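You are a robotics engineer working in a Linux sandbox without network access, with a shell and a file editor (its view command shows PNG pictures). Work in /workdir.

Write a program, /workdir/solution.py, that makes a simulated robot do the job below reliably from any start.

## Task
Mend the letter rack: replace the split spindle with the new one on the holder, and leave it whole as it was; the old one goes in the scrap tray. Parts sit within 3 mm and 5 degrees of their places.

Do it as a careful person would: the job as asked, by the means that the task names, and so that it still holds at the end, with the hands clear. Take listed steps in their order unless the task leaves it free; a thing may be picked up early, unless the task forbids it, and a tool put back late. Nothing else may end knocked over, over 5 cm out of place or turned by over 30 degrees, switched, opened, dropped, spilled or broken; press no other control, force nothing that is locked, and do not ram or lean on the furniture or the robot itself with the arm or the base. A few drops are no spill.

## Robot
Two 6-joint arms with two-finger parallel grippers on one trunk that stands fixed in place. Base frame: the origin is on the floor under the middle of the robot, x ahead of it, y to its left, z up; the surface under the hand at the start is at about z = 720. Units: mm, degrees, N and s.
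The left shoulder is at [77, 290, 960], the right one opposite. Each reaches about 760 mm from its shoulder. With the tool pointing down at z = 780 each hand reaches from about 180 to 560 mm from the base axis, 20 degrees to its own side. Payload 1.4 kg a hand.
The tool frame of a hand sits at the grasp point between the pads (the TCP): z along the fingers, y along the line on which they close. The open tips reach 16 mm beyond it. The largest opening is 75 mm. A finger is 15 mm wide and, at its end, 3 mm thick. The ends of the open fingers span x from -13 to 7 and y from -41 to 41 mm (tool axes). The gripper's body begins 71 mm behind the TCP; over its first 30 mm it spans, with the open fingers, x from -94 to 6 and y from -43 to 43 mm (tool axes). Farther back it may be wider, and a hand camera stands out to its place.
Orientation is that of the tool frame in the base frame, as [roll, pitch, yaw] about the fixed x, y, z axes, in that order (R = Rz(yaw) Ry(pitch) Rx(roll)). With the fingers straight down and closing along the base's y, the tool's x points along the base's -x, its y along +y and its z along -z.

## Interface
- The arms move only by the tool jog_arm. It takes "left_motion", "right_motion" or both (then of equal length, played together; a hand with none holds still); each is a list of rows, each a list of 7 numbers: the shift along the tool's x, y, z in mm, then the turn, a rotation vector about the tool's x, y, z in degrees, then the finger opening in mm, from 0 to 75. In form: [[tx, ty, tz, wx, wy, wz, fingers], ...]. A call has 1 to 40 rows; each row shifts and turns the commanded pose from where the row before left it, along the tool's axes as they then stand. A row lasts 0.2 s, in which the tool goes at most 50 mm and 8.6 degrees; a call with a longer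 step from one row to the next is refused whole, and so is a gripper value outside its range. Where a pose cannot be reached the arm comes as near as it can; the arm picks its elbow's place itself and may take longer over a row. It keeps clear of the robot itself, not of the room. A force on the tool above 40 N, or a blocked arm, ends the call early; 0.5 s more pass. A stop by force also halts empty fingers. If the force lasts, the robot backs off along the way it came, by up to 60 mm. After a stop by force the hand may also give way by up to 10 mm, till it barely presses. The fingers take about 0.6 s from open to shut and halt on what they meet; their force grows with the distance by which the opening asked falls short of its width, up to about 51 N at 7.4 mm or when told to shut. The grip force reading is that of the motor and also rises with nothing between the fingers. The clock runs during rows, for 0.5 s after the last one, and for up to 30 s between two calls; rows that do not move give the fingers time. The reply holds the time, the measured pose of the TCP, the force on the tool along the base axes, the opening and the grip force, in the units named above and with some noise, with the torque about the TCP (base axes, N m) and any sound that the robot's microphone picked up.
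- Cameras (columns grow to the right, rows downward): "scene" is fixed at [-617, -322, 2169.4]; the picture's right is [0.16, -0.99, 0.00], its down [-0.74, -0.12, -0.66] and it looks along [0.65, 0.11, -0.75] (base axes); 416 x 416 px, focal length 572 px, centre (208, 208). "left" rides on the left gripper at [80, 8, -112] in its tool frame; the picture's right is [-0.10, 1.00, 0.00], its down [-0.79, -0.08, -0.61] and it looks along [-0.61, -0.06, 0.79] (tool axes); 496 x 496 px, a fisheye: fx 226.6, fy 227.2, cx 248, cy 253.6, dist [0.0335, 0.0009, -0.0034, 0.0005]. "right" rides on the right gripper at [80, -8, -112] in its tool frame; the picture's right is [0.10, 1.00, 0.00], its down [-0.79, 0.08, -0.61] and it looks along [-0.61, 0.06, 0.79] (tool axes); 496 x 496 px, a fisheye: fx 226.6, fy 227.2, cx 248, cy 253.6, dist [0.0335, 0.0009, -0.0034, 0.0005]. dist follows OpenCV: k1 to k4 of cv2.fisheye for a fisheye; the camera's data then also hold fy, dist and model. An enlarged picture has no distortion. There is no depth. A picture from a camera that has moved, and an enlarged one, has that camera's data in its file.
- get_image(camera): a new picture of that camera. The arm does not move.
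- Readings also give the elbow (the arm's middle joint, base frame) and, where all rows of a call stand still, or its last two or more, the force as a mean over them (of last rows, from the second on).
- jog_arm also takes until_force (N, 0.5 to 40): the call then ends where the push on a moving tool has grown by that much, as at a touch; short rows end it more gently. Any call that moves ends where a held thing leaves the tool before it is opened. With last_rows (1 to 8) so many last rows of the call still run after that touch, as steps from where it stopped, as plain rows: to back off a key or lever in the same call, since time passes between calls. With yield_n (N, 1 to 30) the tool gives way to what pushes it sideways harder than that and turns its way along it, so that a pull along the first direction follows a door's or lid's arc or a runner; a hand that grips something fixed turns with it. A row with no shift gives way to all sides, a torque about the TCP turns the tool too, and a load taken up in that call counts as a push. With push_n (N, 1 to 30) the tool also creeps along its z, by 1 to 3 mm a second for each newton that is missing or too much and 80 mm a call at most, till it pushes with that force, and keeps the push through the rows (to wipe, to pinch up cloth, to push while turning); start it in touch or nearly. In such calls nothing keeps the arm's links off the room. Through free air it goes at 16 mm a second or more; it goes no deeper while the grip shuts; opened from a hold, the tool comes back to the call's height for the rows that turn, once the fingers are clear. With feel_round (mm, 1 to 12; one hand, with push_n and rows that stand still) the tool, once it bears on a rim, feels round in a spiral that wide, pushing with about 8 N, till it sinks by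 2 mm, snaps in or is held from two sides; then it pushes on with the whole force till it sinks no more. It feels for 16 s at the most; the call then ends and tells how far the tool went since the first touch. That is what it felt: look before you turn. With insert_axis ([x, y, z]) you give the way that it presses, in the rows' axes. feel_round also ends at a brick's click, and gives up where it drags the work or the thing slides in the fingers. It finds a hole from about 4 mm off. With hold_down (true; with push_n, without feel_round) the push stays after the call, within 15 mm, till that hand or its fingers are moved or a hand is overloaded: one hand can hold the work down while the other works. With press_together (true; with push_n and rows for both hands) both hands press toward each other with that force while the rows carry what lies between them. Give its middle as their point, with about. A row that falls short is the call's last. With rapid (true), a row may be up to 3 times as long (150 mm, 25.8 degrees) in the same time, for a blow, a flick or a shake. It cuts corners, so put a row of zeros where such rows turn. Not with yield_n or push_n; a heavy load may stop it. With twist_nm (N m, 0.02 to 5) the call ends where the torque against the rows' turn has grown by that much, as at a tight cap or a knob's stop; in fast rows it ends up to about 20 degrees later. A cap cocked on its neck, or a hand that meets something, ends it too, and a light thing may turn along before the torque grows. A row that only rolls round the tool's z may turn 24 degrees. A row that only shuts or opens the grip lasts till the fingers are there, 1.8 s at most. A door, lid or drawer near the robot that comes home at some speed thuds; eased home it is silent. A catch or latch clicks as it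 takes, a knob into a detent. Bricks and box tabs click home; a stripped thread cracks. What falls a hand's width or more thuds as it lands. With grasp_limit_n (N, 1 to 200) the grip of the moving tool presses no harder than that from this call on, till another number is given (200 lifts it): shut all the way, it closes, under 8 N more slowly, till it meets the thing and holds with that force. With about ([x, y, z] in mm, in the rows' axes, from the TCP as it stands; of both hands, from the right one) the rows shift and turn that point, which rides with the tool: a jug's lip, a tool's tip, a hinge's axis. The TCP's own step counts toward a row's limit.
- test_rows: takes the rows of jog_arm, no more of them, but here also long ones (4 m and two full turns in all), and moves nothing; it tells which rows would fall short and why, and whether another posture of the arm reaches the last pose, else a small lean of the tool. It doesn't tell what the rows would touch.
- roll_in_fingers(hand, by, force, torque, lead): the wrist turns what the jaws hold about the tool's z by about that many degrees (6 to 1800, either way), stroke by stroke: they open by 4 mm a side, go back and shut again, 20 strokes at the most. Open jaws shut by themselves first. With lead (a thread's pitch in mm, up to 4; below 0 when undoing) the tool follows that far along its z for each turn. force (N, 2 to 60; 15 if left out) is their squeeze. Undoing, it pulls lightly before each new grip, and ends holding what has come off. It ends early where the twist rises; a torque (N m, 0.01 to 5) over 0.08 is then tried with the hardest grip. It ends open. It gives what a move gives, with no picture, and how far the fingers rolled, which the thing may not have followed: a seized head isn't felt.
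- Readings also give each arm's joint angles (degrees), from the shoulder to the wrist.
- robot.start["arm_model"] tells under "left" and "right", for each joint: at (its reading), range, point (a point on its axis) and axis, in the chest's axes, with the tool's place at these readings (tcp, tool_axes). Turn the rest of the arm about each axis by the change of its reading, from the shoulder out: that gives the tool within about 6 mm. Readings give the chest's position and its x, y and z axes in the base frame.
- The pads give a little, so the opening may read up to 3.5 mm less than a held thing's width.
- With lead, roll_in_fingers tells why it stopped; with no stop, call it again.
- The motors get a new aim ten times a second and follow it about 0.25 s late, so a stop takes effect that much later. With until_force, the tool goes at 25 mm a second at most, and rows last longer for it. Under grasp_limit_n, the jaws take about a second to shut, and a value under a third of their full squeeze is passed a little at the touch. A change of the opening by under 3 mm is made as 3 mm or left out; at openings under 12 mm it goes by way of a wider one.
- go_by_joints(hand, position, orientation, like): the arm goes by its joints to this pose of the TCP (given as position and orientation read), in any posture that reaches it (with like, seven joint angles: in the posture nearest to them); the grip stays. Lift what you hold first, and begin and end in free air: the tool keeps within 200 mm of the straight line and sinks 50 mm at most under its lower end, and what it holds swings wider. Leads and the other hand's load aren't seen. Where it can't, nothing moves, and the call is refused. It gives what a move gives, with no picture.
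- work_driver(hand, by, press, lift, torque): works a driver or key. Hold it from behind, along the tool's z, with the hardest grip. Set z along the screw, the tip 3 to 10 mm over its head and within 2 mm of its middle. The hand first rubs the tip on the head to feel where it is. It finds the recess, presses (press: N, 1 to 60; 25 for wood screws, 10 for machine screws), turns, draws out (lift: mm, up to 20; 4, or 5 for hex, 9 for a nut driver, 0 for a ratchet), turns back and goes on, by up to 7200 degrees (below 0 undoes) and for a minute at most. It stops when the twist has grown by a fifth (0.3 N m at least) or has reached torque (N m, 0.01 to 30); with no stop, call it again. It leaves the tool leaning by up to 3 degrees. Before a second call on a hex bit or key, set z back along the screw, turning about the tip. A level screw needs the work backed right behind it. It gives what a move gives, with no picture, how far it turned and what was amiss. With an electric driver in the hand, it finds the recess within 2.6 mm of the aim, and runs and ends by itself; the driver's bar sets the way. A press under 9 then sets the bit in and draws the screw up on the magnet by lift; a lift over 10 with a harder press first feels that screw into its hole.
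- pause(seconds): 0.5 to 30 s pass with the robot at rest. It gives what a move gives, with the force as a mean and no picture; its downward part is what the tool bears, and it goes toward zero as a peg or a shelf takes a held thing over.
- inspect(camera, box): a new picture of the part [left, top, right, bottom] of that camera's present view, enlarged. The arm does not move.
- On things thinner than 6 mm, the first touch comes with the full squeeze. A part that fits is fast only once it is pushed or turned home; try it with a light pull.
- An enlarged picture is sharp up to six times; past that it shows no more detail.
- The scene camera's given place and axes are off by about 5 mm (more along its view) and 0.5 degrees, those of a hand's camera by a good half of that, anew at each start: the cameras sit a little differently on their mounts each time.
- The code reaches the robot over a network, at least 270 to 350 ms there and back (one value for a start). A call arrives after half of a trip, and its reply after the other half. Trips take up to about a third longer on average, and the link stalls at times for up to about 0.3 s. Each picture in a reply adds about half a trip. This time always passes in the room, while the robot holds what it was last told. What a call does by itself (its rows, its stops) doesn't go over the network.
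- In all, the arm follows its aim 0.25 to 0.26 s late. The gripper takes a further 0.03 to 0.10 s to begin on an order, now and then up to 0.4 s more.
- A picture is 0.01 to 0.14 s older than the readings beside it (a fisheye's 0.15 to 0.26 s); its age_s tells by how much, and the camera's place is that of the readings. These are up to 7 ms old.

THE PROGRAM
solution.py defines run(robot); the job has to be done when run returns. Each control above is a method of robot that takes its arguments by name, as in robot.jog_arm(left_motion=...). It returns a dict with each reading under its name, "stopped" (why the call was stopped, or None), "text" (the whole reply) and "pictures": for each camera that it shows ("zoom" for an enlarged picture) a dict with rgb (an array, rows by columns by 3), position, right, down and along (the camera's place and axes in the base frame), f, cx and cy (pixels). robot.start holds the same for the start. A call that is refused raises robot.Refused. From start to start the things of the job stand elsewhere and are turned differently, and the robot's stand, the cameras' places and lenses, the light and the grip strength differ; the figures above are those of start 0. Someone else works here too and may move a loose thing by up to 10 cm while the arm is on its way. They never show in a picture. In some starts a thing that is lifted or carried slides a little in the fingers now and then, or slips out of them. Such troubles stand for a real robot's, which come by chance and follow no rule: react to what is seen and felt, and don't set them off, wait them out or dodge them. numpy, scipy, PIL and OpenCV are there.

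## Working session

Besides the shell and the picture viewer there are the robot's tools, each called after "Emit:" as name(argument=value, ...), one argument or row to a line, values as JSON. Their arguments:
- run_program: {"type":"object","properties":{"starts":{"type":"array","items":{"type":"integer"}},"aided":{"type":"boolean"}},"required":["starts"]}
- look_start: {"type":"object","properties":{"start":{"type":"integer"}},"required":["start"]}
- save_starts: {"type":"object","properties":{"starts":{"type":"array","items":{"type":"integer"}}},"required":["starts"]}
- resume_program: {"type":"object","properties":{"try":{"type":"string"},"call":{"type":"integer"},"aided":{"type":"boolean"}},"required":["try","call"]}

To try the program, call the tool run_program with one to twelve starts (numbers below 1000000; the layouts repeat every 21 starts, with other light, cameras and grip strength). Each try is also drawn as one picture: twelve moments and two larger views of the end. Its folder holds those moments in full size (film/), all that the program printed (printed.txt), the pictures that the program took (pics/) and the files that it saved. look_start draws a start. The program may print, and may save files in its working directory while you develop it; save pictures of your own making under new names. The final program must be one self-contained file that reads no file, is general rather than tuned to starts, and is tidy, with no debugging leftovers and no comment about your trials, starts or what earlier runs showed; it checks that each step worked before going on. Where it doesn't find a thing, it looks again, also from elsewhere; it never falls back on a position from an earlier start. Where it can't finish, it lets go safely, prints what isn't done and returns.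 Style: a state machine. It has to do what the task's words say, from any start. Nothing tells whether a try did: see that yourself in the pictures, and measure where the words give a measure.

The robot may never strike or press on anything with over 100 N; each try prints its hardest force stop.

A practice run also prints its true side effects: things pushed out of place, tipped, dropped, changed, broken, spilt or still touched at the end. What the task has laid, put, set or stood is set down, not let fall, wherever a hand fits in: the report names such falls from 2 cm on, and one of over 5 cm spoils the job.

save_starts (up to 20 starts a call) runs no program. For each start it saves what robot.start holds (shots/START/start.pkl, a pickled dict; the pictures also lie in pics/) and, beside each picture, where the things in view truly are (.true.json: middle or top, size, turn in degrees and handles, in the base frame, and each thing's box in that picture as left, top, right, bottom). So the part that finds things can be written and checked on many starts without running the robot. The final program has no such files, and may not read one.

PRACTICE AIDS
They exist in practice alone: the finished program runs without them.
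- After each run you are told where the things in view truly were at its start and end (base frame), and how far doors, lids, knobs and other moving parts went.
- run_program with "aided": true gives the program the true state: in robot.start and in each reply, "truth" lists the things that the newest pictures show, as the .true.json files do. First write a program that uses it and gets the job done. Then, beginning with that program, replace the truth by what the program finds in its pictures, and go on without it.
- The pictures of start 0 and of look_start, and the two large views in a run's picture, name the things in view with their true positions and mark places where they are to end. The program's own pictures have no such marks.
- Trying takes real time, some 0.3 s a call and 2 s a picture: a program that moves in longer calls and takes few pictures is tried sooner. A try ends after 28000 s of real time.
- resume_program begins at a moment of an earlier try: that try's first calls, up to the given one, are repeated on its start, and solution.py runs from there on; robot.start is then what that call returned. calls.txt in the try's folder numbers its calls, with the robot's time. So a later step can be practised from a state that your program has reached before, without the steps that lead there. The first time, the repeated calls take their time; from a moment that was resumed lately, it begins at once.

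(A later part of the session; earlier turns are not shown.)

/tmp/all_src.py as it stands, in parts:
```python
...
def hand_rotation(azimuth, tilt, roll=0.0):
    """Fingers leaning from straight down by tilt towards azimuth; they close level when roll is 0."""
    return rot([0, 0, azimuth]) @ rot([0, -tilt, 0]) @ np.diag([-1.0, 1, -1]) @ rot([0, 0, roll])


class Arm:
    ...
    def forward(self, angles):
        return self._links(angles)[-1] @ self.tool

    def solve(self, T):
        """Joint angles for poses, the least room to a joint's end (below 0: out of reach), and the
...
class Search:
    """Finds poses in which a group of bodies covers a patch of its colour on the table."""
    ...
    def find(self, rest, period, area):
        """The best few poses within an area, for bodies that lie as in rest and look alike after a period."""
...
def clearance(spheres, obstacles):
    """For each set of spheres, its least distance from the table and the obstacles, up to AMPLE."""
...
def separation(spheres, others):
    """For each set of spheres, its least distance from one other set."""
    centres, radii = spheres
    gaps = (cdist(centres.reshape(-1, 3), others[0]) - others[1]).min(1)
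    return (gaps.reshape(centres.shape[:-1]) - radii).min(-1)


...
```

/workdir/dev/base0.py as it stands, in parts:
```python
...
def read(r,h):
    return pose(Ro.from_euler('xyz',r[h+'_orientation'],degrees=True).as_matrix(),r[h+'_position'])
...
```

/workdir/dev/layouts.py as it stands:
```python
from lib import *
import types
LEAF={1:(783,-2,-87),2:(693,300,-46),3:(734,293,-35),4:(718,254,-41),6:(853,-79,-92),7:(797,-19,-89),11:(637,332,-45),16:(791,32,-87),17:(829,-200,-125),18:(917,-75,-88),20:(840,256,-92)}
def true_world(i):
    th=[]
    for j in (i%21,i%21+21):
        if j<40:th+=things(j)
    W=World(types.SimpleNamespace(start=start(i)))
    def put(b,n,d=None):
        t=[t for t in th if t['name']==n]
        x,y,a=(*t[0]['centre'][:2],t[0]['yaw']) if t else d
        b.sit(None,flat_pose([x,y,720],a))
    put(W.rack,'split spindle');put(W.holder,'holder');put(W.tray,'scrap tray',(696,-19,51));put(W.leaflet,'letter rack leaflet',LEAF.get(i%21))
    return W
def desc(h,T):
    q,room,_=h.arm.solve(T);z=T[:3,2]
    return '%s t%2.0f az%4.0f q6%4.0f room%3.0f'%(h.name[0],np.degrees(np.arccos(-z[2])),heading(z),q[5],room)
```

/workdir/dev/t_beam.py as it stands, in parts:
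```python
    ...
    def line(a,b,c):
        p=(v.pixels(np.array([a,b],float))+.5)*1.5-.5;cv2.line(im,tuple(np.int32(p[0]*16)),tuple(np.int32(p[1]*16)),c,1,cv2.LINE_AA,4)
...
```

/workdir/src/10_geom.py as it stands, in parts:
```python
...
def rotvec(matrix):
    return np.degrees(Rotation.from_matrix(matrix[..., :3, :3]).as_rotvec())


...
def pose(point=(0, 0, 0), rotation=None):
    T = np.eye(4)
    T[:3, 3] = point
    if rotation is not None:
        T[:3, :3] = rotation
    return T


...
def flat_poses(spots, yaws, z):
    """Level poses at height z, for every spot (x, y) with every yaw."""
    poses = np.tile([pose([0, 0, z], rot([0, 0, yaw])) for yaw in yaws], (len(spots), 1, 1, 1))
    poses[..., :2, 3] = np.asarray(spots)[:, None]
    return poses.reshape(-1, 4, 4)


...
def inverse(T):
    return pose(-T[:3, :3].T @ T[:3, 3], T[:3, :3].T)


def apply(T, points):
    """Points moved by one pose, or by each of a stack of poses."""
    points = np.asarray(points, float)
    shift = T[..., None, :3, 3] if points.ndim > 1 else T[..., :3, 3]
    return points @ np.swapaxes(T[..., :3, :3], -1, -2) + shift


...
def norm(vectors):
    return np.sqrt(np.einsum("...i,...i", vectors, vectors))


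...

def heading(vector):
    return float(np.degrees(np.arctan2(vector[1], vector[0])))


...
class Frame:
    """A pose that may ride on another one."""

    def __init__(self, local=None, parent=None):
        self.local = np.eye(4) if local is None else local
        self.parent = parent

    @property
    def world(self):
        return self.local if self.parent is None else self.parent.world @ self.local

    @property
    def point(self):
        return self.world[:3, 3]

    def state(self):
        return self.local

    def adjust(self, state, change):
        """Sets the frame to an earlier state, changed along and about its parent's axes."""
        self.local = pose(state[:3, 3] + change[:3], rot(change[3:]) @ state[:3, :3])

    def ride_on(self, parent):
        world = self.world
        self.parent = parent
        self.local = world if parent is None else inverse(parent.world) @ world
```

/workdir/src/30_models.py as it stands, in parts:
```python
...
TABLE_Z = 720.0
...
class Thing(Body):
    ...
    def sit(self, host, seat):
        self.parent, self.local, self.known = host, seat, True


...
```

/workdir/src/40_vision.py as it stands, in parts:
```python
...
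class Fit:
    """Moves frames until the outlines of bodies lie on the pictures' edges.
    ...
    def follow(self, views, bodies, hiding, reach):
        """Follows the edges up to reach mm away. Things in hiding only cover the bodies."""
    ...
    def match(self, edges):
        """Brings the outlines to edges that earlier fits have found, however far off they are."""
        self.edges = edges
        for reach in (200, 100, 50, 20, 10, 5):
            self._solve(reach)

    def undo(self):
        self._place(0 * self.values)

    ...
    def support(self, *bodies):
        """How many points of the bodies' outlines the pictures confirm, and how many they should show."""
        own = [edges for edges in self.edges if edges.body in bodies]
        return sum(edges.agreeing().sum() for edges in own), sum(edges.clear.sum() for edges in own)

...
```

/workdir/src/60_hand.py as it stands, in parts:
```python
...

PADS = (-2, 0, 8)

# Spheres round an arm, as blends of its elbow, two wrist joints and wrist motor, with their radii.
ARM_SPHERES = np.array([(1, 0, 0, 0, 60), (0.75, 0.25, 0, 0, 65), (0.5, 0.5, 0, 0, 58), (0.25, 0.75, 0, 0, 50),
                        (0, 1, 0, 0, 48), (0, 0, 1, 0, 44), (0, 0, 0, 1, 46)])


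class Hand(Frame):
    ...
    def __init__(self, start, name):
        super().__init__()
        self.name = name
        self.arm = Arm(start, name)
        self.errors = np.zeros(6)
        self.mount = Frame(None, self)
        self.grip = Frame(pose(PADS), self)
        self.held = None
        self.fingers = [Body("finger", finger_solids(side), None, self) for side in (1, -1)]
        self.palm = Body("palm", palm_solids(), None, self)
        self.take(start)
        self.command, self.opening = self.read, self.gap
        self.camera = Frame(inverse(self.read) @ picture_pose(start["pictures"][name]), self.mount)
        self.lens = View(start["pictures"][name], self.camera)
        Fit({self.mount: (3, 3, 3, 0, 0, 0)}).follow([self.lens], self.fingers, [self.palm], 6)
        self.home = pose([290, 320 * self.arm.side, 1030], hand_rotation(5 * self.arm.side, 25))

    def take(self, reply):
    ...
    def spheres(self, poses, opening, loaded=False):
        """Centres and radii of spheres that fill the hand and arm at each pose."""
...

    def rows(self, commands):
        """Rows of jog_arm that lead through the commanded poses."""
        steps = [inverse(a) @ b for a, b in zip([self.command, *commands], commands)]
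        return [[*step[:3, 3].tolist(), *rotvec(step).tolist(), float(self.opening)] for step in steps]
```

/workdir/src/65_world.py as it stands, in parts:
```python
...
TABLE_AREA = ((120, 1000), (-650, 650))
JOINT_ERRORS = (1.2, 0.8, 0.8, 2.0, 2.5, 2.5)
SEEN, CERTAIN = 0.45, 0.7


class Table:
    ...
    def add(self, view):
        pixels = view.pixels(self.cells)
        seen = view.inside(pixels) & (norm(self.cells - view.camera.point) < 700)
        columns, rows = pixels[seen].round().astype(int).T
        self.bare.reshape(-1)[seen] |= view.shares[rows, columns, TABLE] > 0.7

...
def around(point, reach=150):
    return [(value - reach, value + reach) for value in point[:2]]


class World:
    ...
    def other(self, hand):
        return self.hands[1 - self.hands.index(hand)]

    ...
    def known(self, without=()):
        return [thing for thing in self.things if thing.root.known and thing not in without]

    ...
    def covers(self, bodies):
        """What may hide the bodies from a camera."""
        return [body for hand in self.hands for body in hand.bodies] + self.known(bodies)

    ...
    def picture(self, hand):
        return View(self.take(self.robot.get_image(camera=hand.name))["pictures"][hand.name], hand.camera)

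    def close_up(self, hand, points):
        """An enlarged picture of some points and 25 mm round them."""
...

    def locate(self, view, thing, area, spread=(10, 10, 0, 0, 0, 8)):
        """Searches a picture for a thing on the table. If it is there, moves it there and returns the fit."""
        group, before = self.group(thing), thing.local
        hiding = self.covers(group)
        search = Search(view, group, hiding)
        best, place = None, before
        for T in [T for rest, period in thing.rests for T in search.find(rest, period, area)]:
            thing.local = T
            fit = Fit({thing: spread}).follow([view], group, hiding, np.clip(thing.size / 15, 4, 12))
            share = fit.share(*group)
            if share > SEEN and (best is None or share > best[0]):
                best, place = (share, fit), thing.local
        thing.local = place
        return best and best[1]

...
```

View /workdir/view/a.png

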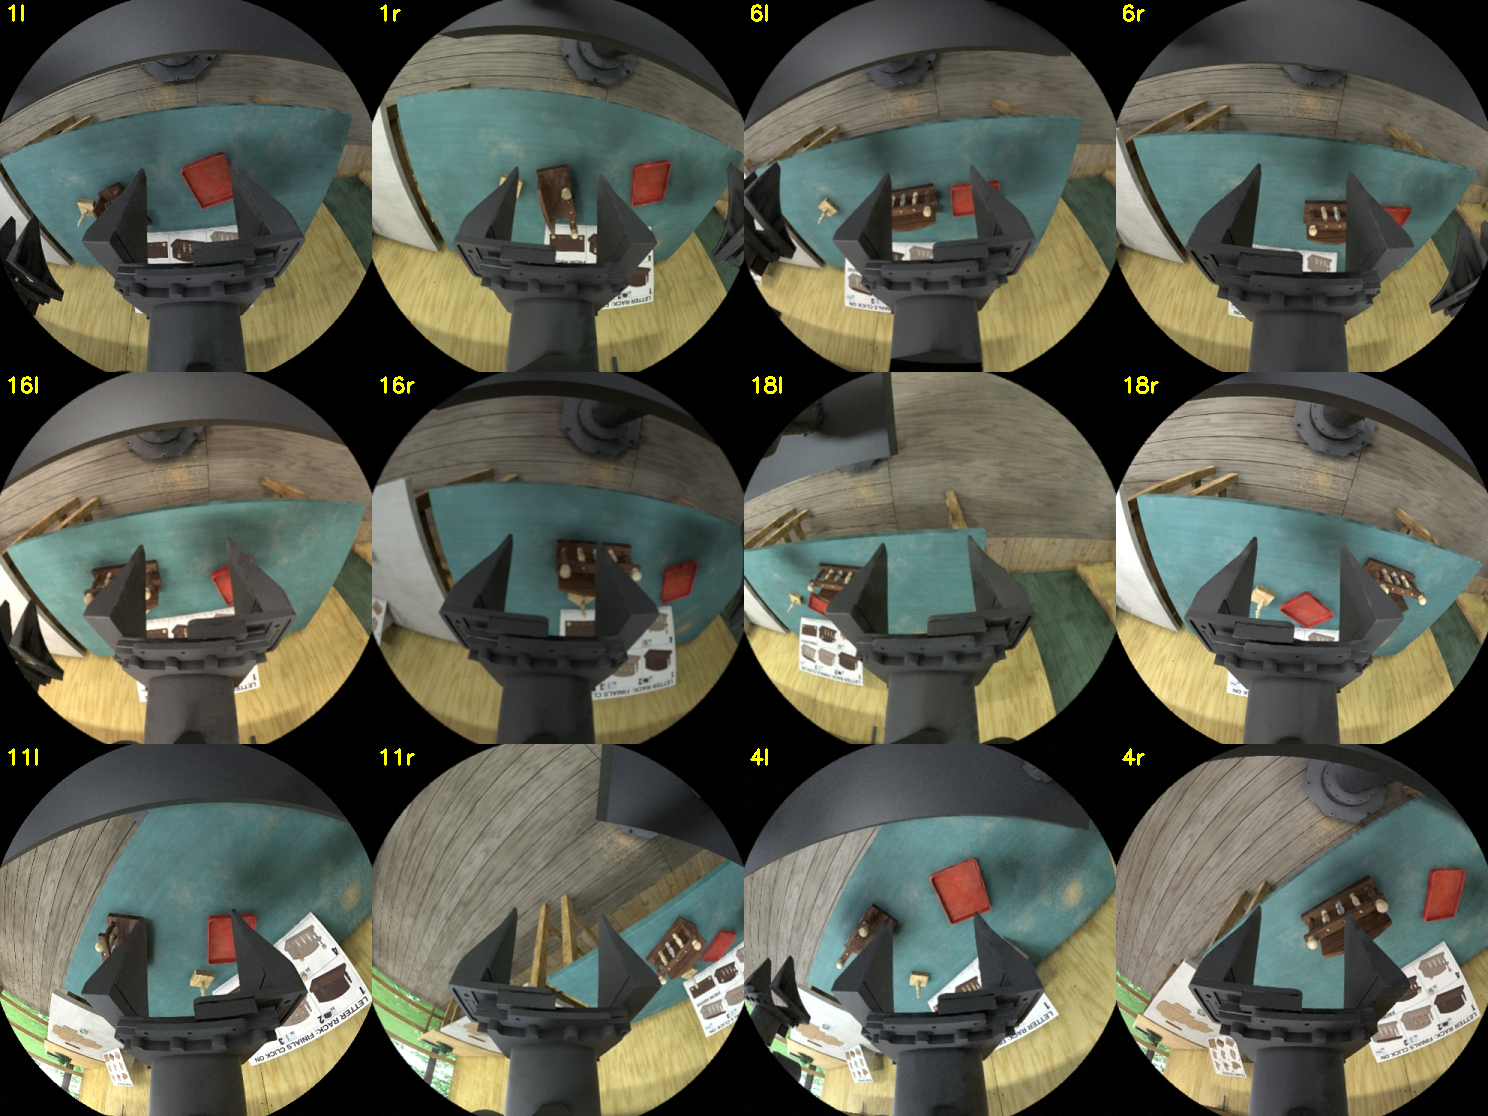

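View /workdir/view/b.png

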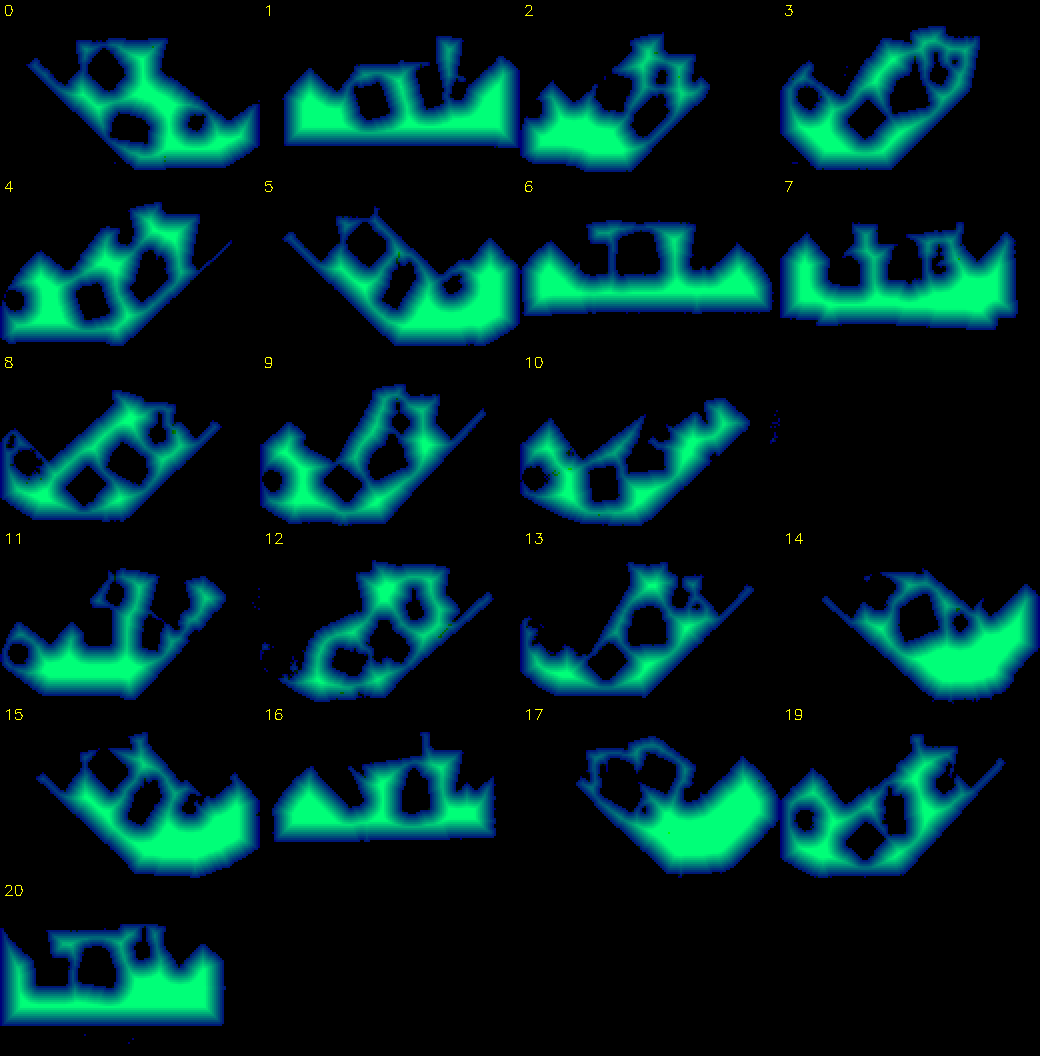

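```bash
cd /workdir; python3 - <<'E'
p='src/65_world.py';s=open(p).read()
a=s.index('    def locate(self');
s=s[:a]+'''    def _try_poses(self, view, thing, poses, spread):
        """(fit, pose) for the poses near which a picture confirms a thing, the best first."""
        group, before, found = self.group(thing), thing.local, []
        for thing.local in poses:
            fit = Fit({thing: spread}).follow([view], group, self.covers(group), np.clip(thing.size / 15, 4, 12))
            confirmed, shown = fit.support(*group)
            found.append((2.5 * confirmed - shown, fit.share(*group), fit, thing.local))
        thing.local = before
        return [item[1:] for item in sorted(found, key=lambda item: -item[0]) if item[1] > DOUBTFUL]

    def locate(self, hand, view, thing, area, spread=(10, 10, 0, 0, 0, 8)):
        """Searches a picture for a thing on the table. If a close-up confirms it, moves it there."""
        search = Search(view, self.group(thing), self.covers(self.group(thing)))
        poses = [T for rest, period in thing.rests for T in search.find(rest, period, area)]
        poses = [T for _, _, T in self._try_poses(view, thing, poses, spread)]
        if poses:
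            close = self.close_up(hand, apply(poses[0], thing.cloud))
            for share, fit, T in self._try_poses(close, thing, poses, spread)[:1]:
                if share > SEEN:
                    thing.local = T
                    return fit
        return None

    def survey(self):
        """Calibrates the hands on the rack, maps the table and searches it for what is not yet known."""
        views = {hand: self.picture(hand) for hand in self.hands}
        rack, place = self.rack, self.rack.local
        fits = {hand: self.locate(hand, view, rack, TABLE_AREA, (15, 15, 15, 4, 4, 8))
                for hand, view in views.items()}
        seeing = [hand for hand in self.hands if fits[hand]]
        if not seeing:
            return
        if rack.known and norm(rack.point - place[:3, 3]) < 20:
            rack.local, spread = place, (3, 3, 0, 0, 0, 2)
        else:
            rack.sit(None, flat_poses([rack.point[:2]], [heading(rack.world[:3, 0])], TABLE_Z)[0])
            spread = (50, 50, 0, 0, 0, 20)
        fit = Fit({rack: spread, **{hand: hand.spread for hand in seeing}})
        fit.match([edges for hand in seeing for edges in fits[hand].edges])
        for hand in seeing:
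            hand.calibrated = True
            self.table.add(views[hand])
            for thing in self.things:
                if not thing.known and self.locate(hand, views[hand], thing, TABLE_AREA):
                    thing.known = True

    def _align(self, hand, views, reach):
        free = {thing: (2, 2, 0, 0, 0, 2) for thing in self.known([self.leaflet]) if thing.parent is None}
        free[hand] = hand.spread
        if hand.held:
            free[hand.grip] = (2, 1, 2, 2, 5, 2)
        bodies = self.known([self.leaflet])
        fit = Fit(free).follow(views[:1], bodies, self.covers(bodies), reach)
        return fit.follow(views, bodies, self.covers(bodies), 2.5) if views[1:] else fit

    def look(self, hand, points=None, reach=8):
        """Corrects the hand and the things in its view, and searches for those that have moved."""
        views = [self.picture(hand)] + ([] if points is None else [self.close_up(hand, points)])
        fit = self._align(hand, views, reach)
        loose = [thing for thing in self.known([self.leaflet]) if thing.parent is None]
        doubtful = [thing for thing in loose
                    if fit.support(*self.group(thing))[1] > 15 and fit.share(*self.group(thing)) < SEEN]
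        if doubtful:
            fit.undo()
            for thing in doubtful:
                self.locate(hand, views[0], thing, around(thing.point))
            fit = self._align(hand, views, reach)
        self.table.add(views[0])
        return fit


'''
s=s.replace('''JOINT_ERRORS = (1.2, 0.8, 0.8, 2.0, 2.5, 2.5)
SEEN, CERTAIN = 0.45, 0.7
''','''DOUBTFUL, SEEN = 0.3, 0.5
''')
s=s.replace('"""(fit, pose) for','"""(share, fit, pose) for')
open(p,'w').write(s)

p='src/60_hand.py';s=open(p).read()
s=s.replace('''        self.errors = np.zeros(6)
''','''        self.errors, self.calibrated = np.zeros(6), False
''')
s=s.replace('''        self.home = pose([290, 320 * self.arm.side, 1030], hand_rotation(5 * self.arm.side, 25))
''','''        self.home = self.lookout(*LOOKOUTS[1])

    def lookout(self, x, y, azimuth):
        return pose([x, y * self.arm.side, LOOKOUT_Z], hand_rotation(azimuth * self.arm.side, 30))
''')
s=s.replace('''PADS = (-2, 0, 8)
''','''PADS = (-2, 0, 8)

# Where the left hand overlooks the table from: x, y and azimuth. The right hand mirrors it.
LOOKOUTS = [(320, 140, 0), (300, 320, 0), (420, 110, -25), (280, 230, 35), (230, 120, -10)]
LOOKOUT_Z = 1060
''')
s=s.replace('''    @property
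    def bodies(self):''','''    @property
    def spread(self):
        """How far each joint's error may be off, in degrees."""
        return [0.7] * 6 if self.calibrated else [1.2, 0.8, 0.8, 2.0, 2.5, 2.5]

    @property
    def bodies(self):''')
s=s.replace('''    def rows(self, commands):''','''    def commands(self, poses):
        """The commands that bring the hand truly to the poses."""
        return self.arm.forward(self.arm.solve(poses)[0] - self.errors)

    def rows(self, commands):''')
open(p,'w').write(s)

p='src/10_geom.py';s=open(p).read()
s=s.replace('''def heading(vector):''','''def line(A, B, count):
    """That many evenly spaced poses after A, the last of them B."""
    parts = np.arange(1, count + 1)[:, None] / count
    poses = np.tile(A, (count, 1, 1))
    poses[:, :3, :3] = Rotation.from_rotvec(parts * rotvec(B @ inverse(A)), degrees=True).as_matrix() @ A[:3, :3]
    poses[:, :3, 3] += parts * (B - A)[:3, 3]
    return poses


def heading(vector):''')
open(p,'w').write(s)
E
cd dev; python3 - <<'E'
from layouts import *
W=true_world(0)
for h in W.hands:
  for L in LOOKOUTS:
    T=h.lookout(*L);print(L,h.arm.solve(T)[:2],apply(T,[80,0,-112]), clearance(h.spheres(T,0),[W.beam]), separation(h.spheres(T,0),W.other(h).spheres(W.other(h).lookout(*L),0)))
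print(h.arm.limits)
T=h.lookout(*LOOKOUTS[0]);print(h.arm.forward(h.arm.solve(T)[0])-T, h._origin)
E
```

```text
(320, 140, 0) (array([ 36.68,  -5.52,  93.09,  67.59, 107.38,  32.83]), np.float64(20.413234404369916)) [ 194.72  140.   1116.99] 20.0 120.8746641830777
(300, 320, 0) (array([ -5.84, -21.89, 105.92,  66.1 ,  87.08,  -5.06]), np.float64(21.90001550134673)) [ 174.72  320.   1116.99] 20.0 463.96416430525323
(420, 110, -25) (array([28.19, 14.01, 72.71, 63.32, 91.59,  2.76]), np.float64(22.4694587875428)) [ 306.46  162.95 1116.99] 20.0 95.96926673691343
(280, 230, 35) (array([ 27.66, -15.5 , 100.03,  80.62, 116.37,  59.16]), np.float64(7.379844505143737)) [ 177.37  158.14 1116.99] 20.0 260.8036433150069
(230, 120, -10) (array([ 53.91, -16.32, 101.37,  72.37, 110.29,  39.82]), np.float64(15.632237464717164)) [ 106.62  141.75 1116.99] 20.0 71.20986302726905
(320, 140, 0) (array([ 36.65,  -5.54,  93.09,  67.6 , 107.37,  32.8 ]), np.float64(20.399757050732376)) [ 194.72 -140.   1116.99] 20.0 120.8746641830777
(300, 320, 0) (array([ -5.9 , -21.87, 105.89,  66.12,  87.05,  -5.11]), np.float64(21.880472141645512)) [ 174.72 -320.   1116.99] 20.0 463.96416430525323
(420, 110, -25) (array([28.16, 13.99, 72.71, 63.34, 91.58,  2.74]), np.float64(22.480604600528896)) [ 306.46 -162.95 1116.99] 20.0 95.96926673691343
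(280, 230, 35) (array([ 27.61, -15.52, 100.02,  80.62, 116.36,  59.11]), np.float64(7.377777552943002)) [ 177.37 -158.14 1116.99] 20.0 260.8036433150069
(230, 120, -10) (array([ 53.88, -16.35, 101.37,  72.39, 110.28,  39.79]), np.float64(15.613333693091803)) [ 106.62 -141.75 1116.99] 20.0 71.20986302726905
[[-148.  173.]
 [ -88.  118.]
 [   2.  175.]
 [ -88.   88.]
 [   2.  178.]
 [-118.  118.]]
[[ 0.    0.    0.   -0.03]
 [ 0.   -0.   -0.    0.  ]
 [-0.   -0.    0.    0.  ]
 [ 0.    0.    0.    0.  ]] [[ 1.    0.    0.   -1.47]
 [-0.    1.    0.   -0.43]
 [-0.   -0.    1.    0.51]
 [ 0.    0.    0.    1.  ]]
```

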